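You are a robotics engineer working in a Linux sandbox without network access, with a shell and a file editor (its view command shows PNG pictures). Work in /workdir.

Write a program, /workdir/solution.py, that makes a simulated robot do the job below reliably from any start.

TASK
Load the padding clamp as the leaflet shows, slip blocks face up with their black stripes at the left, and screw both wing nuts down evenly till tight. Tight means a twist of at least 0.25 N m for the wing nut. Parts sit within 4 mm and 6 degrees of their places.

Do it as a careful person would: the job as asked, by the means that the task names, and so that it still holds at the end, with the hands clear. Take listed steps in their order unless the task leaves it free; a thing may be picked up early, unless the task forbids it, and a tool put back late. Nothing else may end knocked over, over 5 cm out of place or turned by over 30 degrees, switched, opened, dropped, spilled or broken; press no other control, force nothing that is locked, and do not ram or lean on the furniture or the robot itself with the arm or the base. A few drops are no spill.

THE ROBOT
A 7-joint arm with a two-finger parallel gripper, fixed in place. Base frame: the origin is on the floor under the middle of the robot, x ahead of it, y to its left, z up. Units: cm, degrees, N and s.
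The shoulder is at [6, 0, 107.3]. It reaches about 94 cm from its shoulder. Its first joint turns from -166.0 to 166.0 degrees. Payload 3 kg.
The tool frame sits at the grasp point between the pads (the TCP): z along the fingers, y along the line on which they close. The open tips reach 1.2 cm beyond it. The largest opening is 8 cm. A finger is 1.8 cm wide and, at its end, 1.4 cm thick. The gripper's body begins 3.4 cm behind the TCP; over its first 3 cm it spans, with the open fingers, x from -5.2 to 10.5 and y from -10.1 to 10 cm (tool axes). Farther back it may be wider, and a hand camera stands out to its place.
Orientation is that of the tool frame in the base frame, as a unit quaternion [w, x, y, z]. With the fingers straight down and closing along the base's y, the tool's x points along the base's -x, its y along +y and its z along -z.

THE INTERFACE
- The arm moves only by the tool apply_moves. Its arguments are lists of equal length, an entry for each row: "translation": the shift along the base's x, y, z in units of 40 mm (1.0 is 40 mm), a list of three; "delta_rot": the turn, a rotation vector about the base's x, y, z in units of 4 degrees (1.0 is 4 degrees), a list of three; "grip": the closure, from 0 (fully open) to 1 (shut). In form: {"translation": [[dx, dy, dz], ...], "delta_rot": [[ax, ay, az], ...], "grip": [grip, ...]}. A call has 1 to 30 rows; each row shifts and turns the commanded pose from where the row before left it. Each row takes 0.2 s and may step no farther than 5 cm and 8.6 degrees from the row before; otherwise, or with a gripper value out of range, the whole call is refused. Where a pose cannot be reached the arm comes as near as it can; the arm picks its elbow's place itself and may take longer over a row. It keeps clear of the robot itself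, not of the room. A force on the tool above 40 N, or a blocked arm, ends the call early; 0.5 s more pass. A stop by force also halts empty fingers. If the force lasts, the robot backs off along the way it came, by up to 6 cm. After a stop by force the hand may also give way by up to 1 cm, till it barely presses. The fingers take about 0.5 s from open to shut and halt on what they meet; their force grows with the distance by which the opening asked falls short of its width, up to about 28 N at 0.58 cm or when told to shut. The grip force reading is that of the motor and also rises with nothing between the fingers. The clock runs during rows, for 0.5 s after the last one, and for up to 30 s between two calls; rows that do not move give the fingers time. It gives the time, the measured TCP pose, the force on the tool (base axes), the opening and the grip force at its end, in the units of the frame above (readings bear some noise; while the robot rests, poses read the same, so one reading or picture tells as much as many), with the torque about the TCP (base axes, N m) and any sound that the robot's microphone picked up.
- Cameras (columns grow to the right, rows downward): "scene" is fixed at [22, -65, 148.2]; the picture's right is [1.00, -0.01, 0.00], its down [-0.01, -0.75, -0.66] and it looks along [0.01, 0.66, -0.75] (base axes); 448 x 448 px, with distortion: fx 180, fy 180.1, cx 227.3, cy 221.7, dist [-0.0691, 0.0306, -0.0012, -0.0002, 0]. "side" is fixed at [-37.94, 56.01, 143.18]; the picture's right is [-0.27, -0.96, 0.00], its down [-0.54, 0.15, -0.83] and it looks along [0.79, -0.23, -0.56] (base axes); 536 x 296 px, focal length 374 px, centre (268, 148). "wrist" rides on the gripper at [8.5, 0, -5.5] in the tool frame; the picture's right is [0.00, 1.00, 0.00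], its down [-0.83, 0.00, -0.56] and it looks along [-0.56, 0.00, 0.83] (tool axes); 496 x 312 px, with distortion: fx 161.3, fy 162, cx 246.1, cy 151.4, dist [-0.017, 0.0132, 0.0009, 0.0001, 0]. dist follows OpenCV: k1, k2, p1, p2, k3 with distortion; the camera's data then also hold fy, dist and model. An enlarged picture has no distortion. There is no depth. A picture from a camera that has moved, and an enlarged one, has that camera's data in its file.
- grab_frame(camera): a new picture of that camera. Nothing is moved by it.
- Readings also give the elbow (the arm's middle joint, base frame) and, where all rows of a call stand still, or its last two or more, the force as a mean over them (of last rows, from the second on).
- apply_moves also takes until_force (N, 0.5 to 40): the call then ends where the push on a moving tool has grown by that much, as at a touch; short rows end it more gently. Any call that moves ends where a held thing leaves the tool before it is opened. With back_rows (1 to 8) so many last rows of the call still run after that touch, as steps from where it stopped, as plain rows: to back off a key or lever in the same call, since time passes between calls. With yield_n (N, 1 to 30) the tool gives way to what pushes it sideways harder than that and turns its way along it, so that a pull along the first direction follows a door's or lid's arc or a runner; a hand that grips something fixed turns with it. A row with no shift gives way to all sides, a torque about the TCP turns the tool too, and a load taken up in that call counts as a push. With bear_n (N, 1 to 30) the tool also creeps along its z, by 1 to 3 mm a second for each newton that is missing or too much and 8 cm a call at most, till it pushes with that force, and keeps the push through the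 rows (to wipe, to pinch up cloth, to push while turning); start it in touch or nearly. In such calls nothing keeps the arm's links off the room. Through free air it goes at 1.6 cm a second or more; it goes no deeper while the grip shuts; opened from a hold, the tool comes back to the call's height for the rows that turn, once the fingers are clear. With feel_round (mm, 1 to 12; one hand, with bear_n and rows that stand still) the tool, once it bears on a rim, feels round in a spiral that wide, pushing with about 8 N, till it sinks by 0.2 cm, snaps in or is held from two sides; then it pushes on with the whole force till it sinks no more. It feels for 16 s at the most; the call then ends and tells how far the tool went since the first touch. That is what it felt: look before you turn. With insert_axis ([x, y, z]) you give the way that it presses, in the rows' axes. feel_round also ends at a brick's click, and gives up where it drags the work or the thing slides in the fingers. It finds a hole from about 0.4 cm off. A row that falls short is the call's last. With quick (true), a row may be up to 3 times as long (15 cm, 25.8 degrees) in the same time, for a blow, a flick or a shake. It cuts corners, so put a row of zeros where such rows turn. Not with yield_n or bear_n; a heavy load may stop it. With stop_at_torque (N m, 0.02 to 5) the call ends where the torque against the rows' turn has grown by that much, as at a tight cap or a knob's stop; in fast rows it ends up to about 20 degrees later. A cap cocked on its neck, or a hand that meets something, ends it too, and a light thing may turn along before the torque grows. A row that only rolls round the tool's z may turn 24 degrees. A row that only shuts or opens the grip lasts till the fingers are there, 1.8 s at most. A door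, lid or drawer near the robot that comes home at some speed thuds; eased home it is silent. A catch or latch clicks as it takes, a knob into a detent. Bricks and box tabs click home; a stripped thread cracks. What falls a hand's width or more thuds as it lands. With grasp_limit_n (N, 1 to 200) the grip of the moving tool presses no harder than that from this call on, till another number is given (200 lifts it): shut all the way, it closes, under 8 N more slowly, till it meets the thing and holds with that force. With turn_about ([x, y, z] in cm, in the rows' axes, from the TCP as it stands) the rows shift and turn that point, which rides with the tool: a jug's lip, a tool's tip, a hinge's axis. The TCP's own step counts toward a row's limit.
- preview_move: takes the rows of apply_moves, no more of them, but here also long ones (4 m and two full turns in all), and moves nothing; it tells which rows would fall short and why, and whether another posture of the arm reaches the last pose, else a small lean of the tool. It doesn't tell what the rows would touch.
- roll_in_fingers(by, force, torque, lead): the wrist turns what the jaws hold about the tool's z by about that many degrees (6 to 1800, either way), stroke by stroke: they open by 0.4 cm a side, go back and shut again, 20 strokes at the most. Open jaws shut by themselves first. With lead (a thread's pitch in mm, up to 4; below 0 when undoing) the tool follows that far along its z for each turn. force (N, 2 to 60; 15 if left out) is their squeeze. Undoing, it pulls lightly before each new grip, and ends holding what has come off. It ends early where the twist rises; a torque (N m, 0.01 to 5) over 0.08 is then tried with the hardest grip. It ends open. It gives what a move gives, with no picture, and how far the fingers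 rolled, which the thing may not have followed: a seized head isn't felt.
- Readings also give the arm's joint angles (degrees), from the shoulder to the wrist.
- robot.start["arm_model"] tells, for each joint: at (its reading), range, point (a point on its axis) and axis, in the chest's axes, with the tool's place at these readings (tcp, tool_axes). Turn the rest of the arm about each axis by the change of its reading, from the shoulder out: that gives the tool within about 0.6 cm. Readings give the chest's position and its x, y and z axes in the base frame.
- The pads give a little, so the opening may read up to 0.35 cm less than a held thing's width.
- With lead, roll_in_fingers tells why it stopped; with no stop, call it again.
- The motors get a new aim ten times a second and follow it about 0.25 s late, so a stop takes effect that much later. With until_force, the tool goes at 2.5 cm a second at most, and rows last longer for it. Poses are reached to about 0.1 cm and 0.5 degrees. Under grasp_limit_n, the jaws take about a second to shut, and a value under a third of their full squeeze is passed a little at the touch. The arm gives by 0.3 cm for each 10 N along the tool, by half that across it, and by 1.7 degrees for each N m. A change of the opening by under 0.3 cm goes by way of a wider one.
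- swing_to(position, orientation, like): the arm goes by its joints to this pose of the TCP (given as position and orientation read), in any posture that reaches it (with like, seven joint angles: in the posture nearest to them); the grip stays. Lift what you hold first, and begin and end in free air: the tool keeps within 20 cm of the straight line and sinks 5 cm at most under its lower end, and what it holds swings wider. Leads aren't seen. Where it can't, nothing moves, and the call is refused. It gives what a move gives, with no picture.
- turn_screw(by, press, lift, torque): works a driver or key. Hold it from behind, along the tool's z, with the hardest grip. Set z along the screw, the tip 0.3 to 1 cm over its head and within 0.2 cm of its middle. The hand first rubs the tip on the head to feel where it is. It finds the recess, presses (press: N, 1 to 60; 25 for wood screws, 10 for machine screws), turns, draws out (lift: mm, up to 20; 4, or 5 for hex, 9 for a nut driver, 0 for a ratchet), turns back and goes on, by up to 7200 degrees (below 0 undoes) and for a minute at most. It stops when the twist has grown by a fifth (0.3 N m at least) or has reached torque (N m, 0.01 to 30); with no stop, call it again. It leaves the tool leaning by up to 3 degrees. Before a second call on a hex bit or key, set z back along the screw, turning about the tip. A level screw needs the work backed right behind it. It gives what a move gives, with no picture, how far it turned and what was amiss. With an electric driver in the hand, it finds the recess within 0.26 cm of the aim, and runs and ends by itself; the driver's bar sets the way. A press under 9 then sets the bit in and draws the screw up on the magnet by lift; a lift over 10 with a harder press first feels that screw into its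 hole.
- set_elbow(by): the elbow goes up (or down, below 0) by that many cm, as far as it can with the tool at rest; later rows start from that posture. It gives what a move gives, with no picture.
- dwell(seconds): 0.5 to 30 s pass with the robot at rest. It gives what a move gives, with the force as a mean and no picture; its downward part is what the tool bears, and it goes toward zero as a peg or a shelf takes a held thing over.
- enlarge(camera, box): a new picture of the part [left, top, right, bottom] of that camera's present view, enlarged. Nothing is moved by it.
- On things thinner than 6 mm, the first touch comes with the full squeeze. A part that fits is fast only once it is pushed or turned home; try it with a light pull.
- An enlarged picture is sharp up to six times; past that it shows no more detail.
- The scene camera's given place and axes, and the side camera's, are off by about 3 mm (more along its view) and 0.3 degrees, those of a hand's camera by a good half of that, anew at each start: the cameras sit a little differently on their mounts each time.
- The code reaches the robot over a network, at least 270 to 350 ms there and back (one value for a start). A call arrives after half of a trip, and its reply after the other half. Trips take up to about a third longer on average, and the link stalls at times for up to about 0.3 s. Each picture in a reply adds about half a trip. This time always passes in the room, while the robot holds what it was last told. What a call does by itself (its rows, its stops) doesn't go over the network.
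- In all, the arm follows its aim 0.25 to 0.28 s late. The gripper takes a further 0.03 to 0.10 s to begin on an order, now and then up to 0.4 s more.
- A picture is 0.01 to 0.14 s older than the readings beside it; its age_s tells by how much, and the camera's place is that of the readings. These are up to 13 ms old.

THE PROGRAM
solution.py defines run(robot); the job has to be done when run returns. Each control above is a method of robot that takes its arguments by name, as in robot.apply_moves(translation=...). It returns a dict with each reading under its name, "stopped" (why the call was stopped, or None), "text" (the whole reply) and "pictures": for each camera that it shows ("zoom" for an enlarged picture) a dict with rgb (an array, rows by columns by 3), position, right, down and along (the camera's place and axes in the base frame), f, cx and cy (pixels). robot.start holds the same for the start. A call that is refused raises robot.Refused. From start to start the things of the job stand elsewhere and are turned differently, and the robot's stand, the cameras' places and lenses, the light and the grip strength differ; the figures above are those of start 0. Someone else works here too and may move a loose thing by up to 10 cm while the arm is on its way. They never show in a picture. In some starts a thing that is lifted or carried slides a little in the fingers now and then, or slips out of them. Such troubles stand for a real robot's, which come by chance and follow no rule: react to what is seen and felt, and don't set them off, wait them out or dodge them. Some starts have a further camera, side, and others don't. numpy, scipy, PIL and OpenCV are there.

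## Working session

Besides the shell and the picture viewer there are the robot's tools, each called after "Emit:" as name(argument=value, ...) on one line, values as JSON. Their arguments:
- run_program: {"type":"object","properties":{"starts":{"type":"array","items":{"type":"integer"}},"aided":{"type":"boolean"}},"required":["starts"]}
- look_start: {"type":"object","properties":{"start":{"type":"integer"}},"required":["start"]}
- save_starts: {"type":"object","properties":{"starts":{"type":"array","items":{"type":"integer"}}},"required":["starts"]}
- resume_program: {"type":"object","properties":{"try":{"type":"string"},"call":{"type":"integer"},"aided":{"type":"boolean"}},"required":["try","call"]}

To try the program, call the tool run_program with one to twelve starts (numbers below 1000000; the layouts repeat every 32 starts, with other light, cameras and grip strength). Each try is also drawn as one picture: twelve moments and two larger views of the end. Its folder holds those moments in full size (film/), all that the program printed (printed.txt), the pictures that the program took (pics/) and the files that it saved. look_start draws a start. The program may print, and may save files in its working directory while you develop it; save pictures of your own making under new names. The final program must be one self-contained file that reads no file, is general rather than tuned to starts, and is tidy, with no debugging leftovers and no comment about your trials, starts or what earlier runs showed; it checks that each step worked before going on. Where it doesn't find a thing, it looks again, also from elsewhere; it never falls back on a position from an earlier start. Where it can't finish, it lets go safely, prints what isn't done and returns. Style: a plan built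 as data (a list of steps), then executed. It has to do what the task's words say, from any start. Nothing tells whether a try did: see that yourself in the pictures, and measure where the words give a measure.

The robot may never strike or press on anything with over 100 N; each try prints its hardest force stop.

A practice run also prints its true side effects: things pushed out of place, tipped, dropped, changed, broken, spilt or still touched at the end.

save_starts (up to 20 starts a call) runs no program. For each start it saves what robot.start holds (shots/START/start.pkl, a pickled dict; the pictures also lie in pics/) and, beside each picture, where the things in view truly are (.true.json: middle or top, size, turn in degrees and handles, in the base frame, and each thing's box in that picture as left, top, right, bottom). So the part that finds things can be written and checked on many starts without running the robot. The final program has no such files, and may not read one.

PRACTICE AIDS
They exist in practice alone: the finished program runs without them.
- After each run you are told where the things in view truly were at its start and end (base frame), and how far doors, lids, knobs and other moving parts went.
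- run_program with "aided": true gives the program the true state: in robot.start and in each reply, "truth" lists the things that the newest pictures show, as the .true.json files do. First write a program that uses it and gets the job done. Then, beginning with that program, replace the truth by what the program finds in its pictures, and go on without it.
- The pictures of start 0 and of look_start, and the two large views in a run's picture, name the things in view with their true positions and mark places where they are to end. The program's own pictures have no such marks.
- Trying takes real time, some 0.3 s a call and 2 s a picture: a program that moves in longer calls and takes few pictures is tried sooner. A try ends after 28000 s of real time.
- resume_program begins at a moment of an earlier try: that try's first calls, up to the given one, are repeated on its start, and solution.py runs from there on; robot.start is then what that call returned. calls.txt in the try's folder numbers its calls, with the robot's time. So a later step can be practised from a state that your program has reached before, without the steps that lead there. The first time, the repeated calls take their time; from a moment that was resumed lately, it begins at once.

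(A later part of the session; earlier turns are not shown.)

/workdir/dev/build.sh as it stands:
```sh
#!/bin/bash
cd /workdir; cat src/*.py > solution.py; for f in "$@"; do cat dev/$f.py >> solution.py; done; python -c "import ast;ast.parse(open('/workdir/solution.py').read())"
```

```bash
cd /workdir && dev/build.sh && cmp solution.py dev/solution_v9_clean.py && cmp solution.py runs/093_start159448/solution.py && echo identical
```

```text
identical
```

Emit:
run_program(starts=[164573,165598,166623,167648,168673,169698,170723,171748,172773,173798])

```text
start 164573: the program ran to its end; ended at 1319 s after 563 calls; force stops 0; side effects: none; picture: runs/096_start164573/film.png
truly, at the start (base frame, cm): yellow slip block middle [29.8, 55.3, 76.8], turned -54.0 degrees; pink slip block middle [21.6, 49.2, 76.8], turned -34.0 degrees; white slip block middle [56.7, 13.6, 76.8], turned -41.0 degrees; green slip block middle [63.0, 20.5, 76.8], turned -50.0 degrees; plywood pressing board middle [78.2, 14.8, 76.8], turned -166.0 degrees; brown clamp bar middle [42.2, 28.8, 76.7], turned -38.0 degrees; wing nut middle [32.0, 63.6, 77.0], turned 128.0 degrees; wing nut middle [40.9, 74.0, 77.0], turned -143.0 degrees; padding clamp middle [47.5, 37.6, 81.9], turned -45.0 degrees; leaflet middle [56.5, 51.4, 89.3], turned -44.0 degrees
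truly, at the end (base frame, cm): yellow slip block middle [47.5, 37.5, 78.3], turned -45.0 degrees; pink slip block middle [47.6, 37.7, 79.9], turned -45.0 degrees; white slip block middle [47.5, 37.7, 81.5], turned -45.0 degrees; green slip block middle [47.5, 37.7, 83.1], turned -45.0 degrees; plywood pressing board middle [47.3, 37.6, 84.7], turned 135.0 degrees; brown clamp bar middle [47.4, 37.7, 86.2], turned -45.0 degrees; wing nut middle [54.4, 30.7, 88.0], turned -112.0 degrees; wing nut middle [40.6, 44.5, 87.9], turned -24.0 degrees; leaflet middle [56.5, 51.4, 89.3], turned -44.0 degrees; padding clamp middle [47.5, 37.6, 81.9], turned -45.0 degrees; red wrapped booklet pack middle [70.3, 63.8, 98.1], turned 135.0 degrees; red wrapped booklet pack middle [70.4, 63.9, 94.7], turned 135.0 degrees
Trouble: stopped in row 8: the held thing left the tool; the commanded pose is now the measured one
Trouble: the white slip block is no longer where it was
Trouble: the hand cannot get at the left wing nut
Trouble: stopped in row 20: the held thing left the tool; the commanded pose is now the measured one
The clamp is loaded and both wing nuts are tight.

start 165598: the program ran to its end; ended at 1073 s after 433 calls; force stops 0; side effects: none; picture: runs/096_start165598/film.png
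truly, at the start (base frame, cm): yellow slip block middle [28.1, 56.0, 76.8], turned -38.0 degrees; pink slip block middle [24.4, 44.5, 76.8], turned -39.0 degrees; white slip block middle [61.7, 11.2, 76.8], turned -39.0 degrees; green slip block middle [65.7, 20.9, 76.8], turned -40.0 degrees; plywood pressing board middle [77.4, 25.7, 76.8], turned 95.0 degrees; brown clamp bar middle [42.2, 25.4, 76.7], turned -33.0 degrees; wing nut middle [41.8, 67.4, 77.0], turned 132.0 degrees; wing nut middle [34.7, 67.2, 77.0], turned 69.0 degrees; padding clamp middle [47.5, 37.6, 81.9], turned -45.0 degrees; leaflet middle [59.4, 49.5, 89.3], turned -45.0 degrees
truly, at the end (base frame, cm): yellow slip block middle [47.5, 37.6, 78.3], turned -45.0 degrees; pink slip block middle [47.4, 37.6, 79.9], turned -45.0 degrees; white slip block middle [47.6, 37.7, 81.5], turned -45.0 degrees; green slip block middle [47.5, 37.7, 83.1], turned -45.0 degrees; plywood pressing board middle [47.4, 37.6, 84.7], turned 135.0 degrees; brown clamp bar middle [47.6, 37.5, 86.2], turned -45.0 degrees; wing nut middle [40.6, 44.6, 87.9], turned -94.0 degrees; wing nut middle [54.4, 30.7, 88.0], turned 169.0 degrees; leaflet middle [59.4, 49.5, 89.3], turned -45.0 degrees; padding clamp middle [47.5, 37.6, 81.9], turned -45.0 degrees; red wrapped booklet pack middle [70.3, 63.8, 98.1], turned 135.0 degrees; red wrapped booklet pack middle [70.4, 63.9, 94.7], turned 135.0 degrees
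The clamp is loaded and both wing nuts are tight.

start 166623: the program ran to its end; ended at 1147 s after 472 calls; force stops 0; side effects: none; picture: runs/096_start166623/film.png
truly, at the start (base frame, cm): yellow slip block middle [27.1, 62.4, 76.8], turned -44.0 degrees; pink slip block middle [22.4, 53.5, 76.8], turned 126.0 degrees; white slip block middle [62.3, 14.8, 76.8], turned 121.0 degrees; green slip block middle [70.0, 24.2, 76.8], turned 128.0 degrees; plywood pressing board middle [78.8, 27.9, 76.8], turned -44.0 degrees; brown clamp bar middle [39.3, 38.2, 76.7], turned -60.0 degrees; wing nut middle [29.3, 71.2, 77.0], turned 48.0 degrees; wing nut middle [24.5, 75.4, 77.0], turned 144.0 degrees; padding clamp middle [47.5, 44.7, 81.9], turned -45.0 degrees; leaflet middle [59.4, 56.6, 89.3], turned -45.0 degrees
truly, at the end (base frame, cm): yellow slip block middle [47.6, 44.8, 78.3], turned -45.0 degrees; pink slip block middle [47.4, 44.7, 79.9], turned -45.0 degrees; white slip block middle [47.5, 44.8, 81.5], turned -46.0 degrees; green slip block middle [47.5, 44.7, 83.1], turned -45.0 degrees; plywood pressing board middle [47.5, 44.8, 84.7], turned -45.0 degrees; brown clamp bar middle [47.5, 44.8, 86.2], turned -46.0 degrees; wing nut middle [40.6, 51.6, 88.0], turned -82.0 degrees; wing nut middle [54.4, 37.7, 88.0], turned 84.0 degrees; padding clamp middle [47.5, 44.7, 81.9], turned -45.0 degrees; leaflet middle [59.4, 56.6, 89.3], turned -45.0 degrees; red wrapped booklet pack middle [70.3, 70.8, 98.1], turned 135.0 degrees; red wrapped booklet pack middle [70.4, 71.0, 94.7], turned 135.0 degrees
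Trouble: the fingers met something above the pink slip block
The clamp is loaded and both wing nuts are tight.

start 167648: the program ran to its end; ended at 1034 s after 426 calls; force stops 0; side effects: none; picture: runs/096_start167648/film.png
truly, at the start (base frame, cm): yellow slip block middle [31.4, 52.1, 76.8], turned -50.0 degrees; pink slip block middle [21.8, 50.1, 76.8], turned -47.0 degrees; white slip block middle [63.9, 9.0, 76.8], turned 132.0 degrees; green slip block middle [66.6, 19.8, 76.8], turned -34.0 degrees; plywood pressing board middle [77.2, 23.0, 76.8], turned -52.0 degrees; brown clamp bar middle [37.4, 33.1, 76.7], turned -40.0 degrees; wing nut middle [35.6, 62.6, 77.0], turned 99.0 degrees; wing nut middle [24.3, 70.2, 77.0], turned 168.0 degrees
truly, at the end (base frame, cm): yellow slip block middle [47.6, 37.5, 78.3], turned -45.0 degrees; pink slip block middle [47.5, 37.6, 79.9], turned -45.0 degrees; white slip block middle [47.4, 37.6, 81.5], turned -45.0 degrees; green slip block middle [47.7, 37.6, 83.1], turned -45.0 degrees; plywood pressing board middle [47.4, 37.5, 84.7], turned -45.0 degrees; brown clamp bar middle [47.4, 37.7, 86.2], turned -45.0 degrees; wing nut middle [40.6, 44.6, 88.0], turned 163.0 degrees; wing nut middle [54.4, 30.7, 88.0], turned -86.0 degrees; padding clamp middle [47.5, 37.6, 81.9], turned -45.0 degrees; leaflet middle [59.4, 49.5, 89.3], turned -45.0 degrees; red wrapped booklet pack middle [70.3, 63.8, 98.1], turned 135.0 degrees; red wrapped booklet pack middle [70.4, 63.9, 94.7], turned 135.0 degrees
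The clamp is loaded and both wing nuts are tight.

start 168673: the program ran to its end; ended at 1255 s after 536 calls; force stops 0; side effects: none; picture: runs/096_start168673/film.png
truly, at the start (base frame, cm): yellow slip block middle [28.4, 60.6, 76.8], turned -35.0 degrees; pink slip block middle [24.4, 50.7, 76.8], turned -33.0 degrees; white slip block middle [63.2, 14.3, 76.8], turned -65.0 degrees; green slip block middle [65.6, 25.4, 76.8], turned 138.0 degrees; plywood pressing board middle [80.3, 30.5, 76.8], turned -17.0 degrees; brown clamp bar middle [43.4, 30.9, 76.7], turned 145.0 degrees; wing nut middle [32.4, 68.1, 77.0], turned 46.0 degrees; wing nut middle [32.0, 75.9, 77.0], turned 60.0 degrees; padding clamp middle [47.5, 44.7, 81.9], turned -45.0 degrees; leaflet middle [59.4, 56.6, 89.3], turned -45.0 degrees
truly, at the end (base frame, cm): yellow slip block middle [47.5, 44.6, 78.3], turned -45.0 degrees; pink slip block middle [47.6, 44.8, 79.9], turned -45.0 degrees; white slip block middle [47.6, 44.7, 81.5], turned -45.0 degrees; green slip block middle [47.5, 44.7, 83.1], turned -45.0 degrees; plywood pressing board middle [47.5, 44.9, 84.7], turned -45.0 degrees; brown clamp bar middle [47.5, 44.8, 86.2], turned 135.0 degrees; wing nut middle [54.4, 37.7, 88.0], turned -98.0 degrees; wing nut middle [40.6, 51.6, 88.0], turned -86.0 degrees; padding clamp middle [47.5, 44.7, 81.9], turned -45.0 degrees; leaflet middle [59.4, 56.6, 89.3], turned -45.0 degrees; red wrapped booklet pack middle [70.3, 70.8, 98.1], turned 135.0 degrees; red wrapped booklet pack middle [70.4, 71.0, 94.7], turned 135.0 degrees
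Trouble: the fingers met something above the pink slip block
Trouble: the pressing board does not lie in its place
Trouble: the clamp has moved
The clamp is loaded and both wing nuts are tight.

start 169698: the program ran to its end; ended at 1040 s after 434 calls; force stops 0; side effects: none; picture: runs/096_start169698/film.png
truly, at the start (base frame, cm): yellow slip block middle [33.7, 46.9, 76.8], turned -22.0 degrees; pink slip block middle [21.4, 43.3, 76.8], turned 135.0 degrees; white slip block middle [62.8, 7.5, 76.8], turned 122.0 degrees; green slip block middle [68.0, 17.1, 76.8], turned -59.0 degrees; plywood pressing board middle [77.6, 20.7, 76.8], turned -41.0 degrees; brown clamp bar middle [46.2, 25.0, 76.7], turned -53.0 degrees; wing nut middle [26.1, 61.3, 77.0], turned 24.0 degrees; wing nut middle [25.6, 69.2, 77.0], turned 87.0 degrees; padding clamp middle [51.1, 34.1, 81.9], turned -45.0 degrees; leaflet middle [60.4, 47.7, 89.3], turned -45.0 degrees
truly, at the end (base frame, cm): yellow slip block middle [51.1, 34.1, 78.3], turned -45.0 degrees; pink slip block middle [51.0, 34.2, 79.9], turned -45.0 degrees; white slip block middle [51.1, 34.2, 81.5], turned -45.0 degrees; green slip block middle [51.0, 34.1, 83.1], turned -45.0 degrees; plywood pressing board middle [51.2, 34.2, 84.7], turned -45.0 degrees; brown clamp bar middle [51.1, 34.1, 86.2], turned -45.0 degrees; wing nut middle [58.0, 27.2, 88.0], turned 72.0 degrees; wing nut middle [44.1, 41.0, 88.0], turned -95.0 degrees; leaflet middle [60.4, 47.7, 89.3], turned -45.0 degrees; padding clamp middle [51.1, 34.1, 81.9], turned -45.0 degrees; red wrapped booklet pack middle [73.9, 60.2, 98.1], turned 135.0 degrees; red wrapped booklet pack middle [73.9, 60.4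, 94.7], turned 135.0 degrees
The clamp is loaded and both wing nuts are tight.

start 170723: the program ran to its end; ended at 1211 s after 496 calls; force stops 0; side effects: none; picture: runs/096_start170723/film.png
truly, at the start (base frame, cm): yellow slip block middle [18.2, 59.2, 76.8], turned -46.0 degrees; pink slip block middle [6.3, 56.1, 76.8], turned -79.0 degrees; white slip block middle [41.8, 19.0, 76.8], turned 122.0 degrees; green slip block middle [47.1, 27.8, 76.8], turned 134.0 degrees; plywood pressing board middle [65.9, 27.2, 76.8], turned -165.0 degrees; brown clamp bar middle [22.6, 39.4, 76.7], turned -36.0 degrees; wing nut middle [26.4, 73.0, 77.0], turned 59.0 degrees; wing nut middle [21.0, 76.0, 77.0], turned 51.0 degrees; padding clamp middle [33.4, 44.7, 81.9], turned -45.0 degrees; leaflet middle [45.3, 56.6, 89.3], turned -45.0 degrees
truly, at the end (base frame, cm): yellow slip block middle [33.4, 44.8, 78.3], turned -46.0 degrees; pink slip block middle [33.5, 44.5, 79.9], turned -45.0 degrees; white slip block middle [33.5, 44.6, 81.5], turned -45.0 degrees; green slip block middle [33.3, 44.6, 83.1], turned -46.0 degrees; plywood pressing board middle [33.3, 44.6, 84.7], turned 135.0 degrees; brown clamp bar middle [33.3, 44.6, 86.2], turned -45.0 degrees; wing nut middle [26.5, 51.6, 87.9], turned 173.0 degrees; wing nut middle [40.3, 37.7, 88.0], turned -127.0 degrees; leaflet middle [45.3, 56.6, 89.3], turned -45.0 degrees; padding clamp middle [33.4, 44.7, 81.9], turned -45.0 degrees; red wrapped booklet pack middle [56.2, 70.8, 98.1], turned 135.0 degrees; red wrapped booklet pack middle [56.2, 71.0, 94.7], turned 135.0 degrees
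The clamp is loaded and both wing nuts are tight.

start 171748: the program ran to its end; ended at 1116 s after 468 calls; force stops 0; side effects: none; picture: runs/096_start171748/film.png
truly, at the start (base frame, cm): yellow slip block middle [29.9, 48.6, 76.8], turned -38.0 degrees; pink slip block middle [23.8, 38.8, 76.8], turned -76.0 degrees; white slip block middle [58.3, 3.7, 76.8], turned -42.0 degrees; green slip block middle [66.4, 10.3, 76.8], turned -25.0 degrees; plywood pressing board middle [79.4, 14.4, 76.8], turned 128.0 degrees; brown clamp bar middle [40.5, 23.4, 76.7], turned -54.0 degrees; wing nut middle [36.8, 59.5, 77.0], turned 160.0 degrees; wing nut middle [16.3, 55.1, 77.0], turned -78.0 degrees; padding clamp middle [47.5, 30.5, 81.9], turned -45.0 degrees
truly, at the end (base frame, cm): yellow slip block middle [47.6, 30.7, 78.3], turned -45.0 degrees; pink slip block middle [47.5, 30.7, 79.9], turned -45.0 degrees; white slip block middle [47.5, 30.7, 81.5], turned -45.0 degrees; green slip block middle [47.6, 30.6, 83.1], turned -45.0 degrees; plywood pressing board middle [47.7, 30.6, 84.7], turned 135.0 degrees; brown clamp bar middle [47.5, 30.6, 86.2], turned -45.0 degrees; wing nut middle [40.6, 37.5, 88.0], turned -100.0 degrees; wing nut middle [54.4, 23.6, 88.0], turned -109.0 degrees; padding clamp middle [47.5, 30.5, 81.9], turned -45.0 degrees; leaflet middle [59.4, 42.5, 89.3], turned -45.0 degrees; red wrapped booklet pack middle [70.3, 56.7, 98.1], turned 135.0 degrees; red wrapped booklet pack middle [70.4, 56.9, 94.7], turned 135.0 degrees
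Trouble: the yellow slip block is no longer where it was
The clamp is loaded and both wing nuts are tight.

start 172773: the program ran to its end; ended at 1094 s after 455 calls; force stops 0; side effects: none; picture: runs/096_start172773/film.png
truly, at the start (base frame, cm): yellow slip block middle [35.4, 56.9, 76.8], turned -47.0 degrees; pink slip block middle [24.4, 55.0, 76.8], turned 118.0 degrees; white slip block middle [63.1, 17.0, 76.8], turned -52.0 degrees; green slip block middle [70.9, 21.3, 76.8], turned -50.0 degrees; plywood pressing board middle [81.5, 24.5, 76.8], turned 140.0 degrees; brown clamp bar middle [47.0, 31.7, 76.7], turned -49.0 degrees; wing nut middle [37.0, 66.2, 77.0], turned -34.0 degrees; wing nut middle [32.4, 76.2, 77.0], turned 75.0 degrees; padding clamp middle [51.1, 41.2, 81.9], turned -45.0 degrees
truly, at the end (base frame, cm): yellow slip block middle [51.1, 41.3, 78.3], turned -45.0 degrees; pink slip block middle [51.0, 41.2, 79.9], turned -45.0 degrees; white slip block middle [51.1, 41.0, 81.5], turned -45.0 degrees; green slip block middle [51.1, 41.2, 83.1], turned -45.0 degrees; plywood pressing board middle [51.0, 41.3, 84.7], turned 135.0 degrees; brown clamp bar middle [51.2, 41.1, 86.2], turned -45.0 degrees; wing nut middle [57.9, 34.2, 88.0], turned 79.0 degrees; wing nut middle [44.1, 48.1, 88.0], turned -64.0 degrees; padding clamp middle [51.0, 41.1, 81.9], turned -45.0 degrees; leaflet middle [63.0, 53.1, 89.3], turned -45.0 degrees; red wrapped booklet pack middle [73.9, 67.3, 98.1], turned 135.0 degrees; red wrapped booklet pack middle [73.9, 67.5, 94.7], turned 135.0 degrees
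The clamp is loaded and both wing nuts are tight.

start 173798: the program ran to its end; ended at 1082 s after 439 calls; force stops 0; side effects: none; picture: runs/096_start173798/film.png
truly, at the start (base frame, cm): yellow slip block middle [29.0, 67.5, 76.8], turned 141.0 degrees; pink slip block middle [23.9, 53.4, 76.8], turned -76.0 degrees; white slip block middle [60.9, 14.1, 76.8], turned -45.0 degrees; green slip block middle [65.7, 25.7, 76.8], turned -66.0 degrees; plywood pressing board middle [79.7, 16.1, 76.8], turned 47.0 degrees; brown clamp bar middle [46.3, 29.4, 76.7], turned 141.0 degrees; wing nut middle [42.6, 75.0, 77.0], turned -144.0 degrees; wing nut middle [29.8, 75.6, 77.0], turned -42.0 degrees; padding clamp middle [51.1, 41.2, 81.9], turned -45.0 degrees
truly, at the end (base frame, cm): yellow slip block middle [51.0, 41.2, 78.3], turned -45.0 degrees; pink slip block middle [51.0, 41.3, 79.9], turned -45.0 degrees; white slip block middle [51.0, 41.3, 81.5], turned -45.0 degrees; green slip block middle [51.1, 41.2, 83.1], turned -45.0 degrees; plywood pressing board middle [51.0, 41.2, 84.7], turned 135.0 degrees; brown clamp bar middle [51.1, 41.2, 86.2], turned 135.0 degrees; wing nut middle [44.1, 48.1, 88.0], turned 8.0 degrees; wing nut middle [57.9, 34.2, 88.0], turned -35.0 degrees; padding clamp middle [51.0, 41.2, 81.9], turned -45.0 degrees; leaflet middle [61.3, 54.6, 89.3], turned -45.0 degrees; red wrapped booklet pack middle [73.9, 67.3, 98.1], turned 135.0 degrees; red wrapped booklet pack middle [73.9, 67.5, 94.7], turned 135.0 degrees
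The clamp is loaded and both wing nuts are tight.
```

```bash
cd /workdir && cmp solution.py runs/096_start173798/solution.py && echo same && cat runs/09[236]_*/printed.txt | grep -E '^(Trouble|Not done|The clamp is)' | sed -E 's/row [0-9]+/row N/' | sort | uniq -c | sort -rn; grep -l 'left the tool' runs/09[236]_*/printed.txt | wc -l
```

```text
same
     31 The clamp is loaded and both wing nuts are tight.
     14 Trouble: stopped in row N: the held thing left the tool; the commanded pose is now the measured one
      6 Trouble: the left wing nut is not in sight
      2 Trouble: the white slip block is no longer where it was
      2 Trouble: the pressing board does not lie in its place
      2 Trouble: the hand cannot get at the left wing nut
      2 Trouble: the fingers met something above the pink slip block
      1 Trouble: the yellow slip block is no longer where it was
      1 Trouble: the fingers missed the right wing nut
      1 Trouble: the fingers missed the pink slip block
      1 Trouble: the fingers missed the left wing nut
      1 Trouble: the clamp has moved
      1 Not done: start the left wing nut; screw both wing nuts down evenly till tight; try both wing nuts once more; take the hand away
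7
```

View /workdir/runs/096_start168673/film.png

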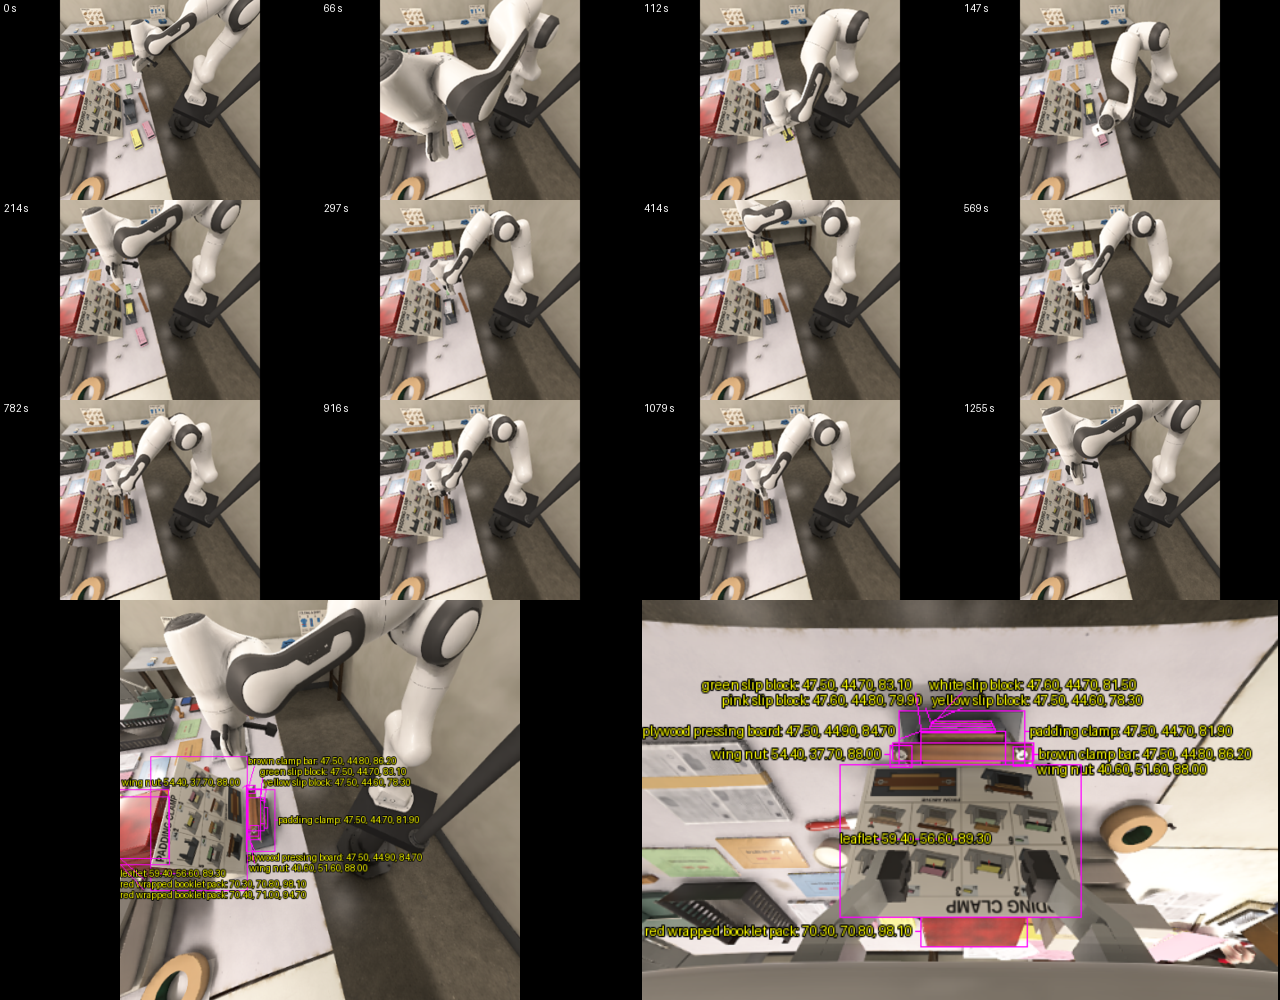

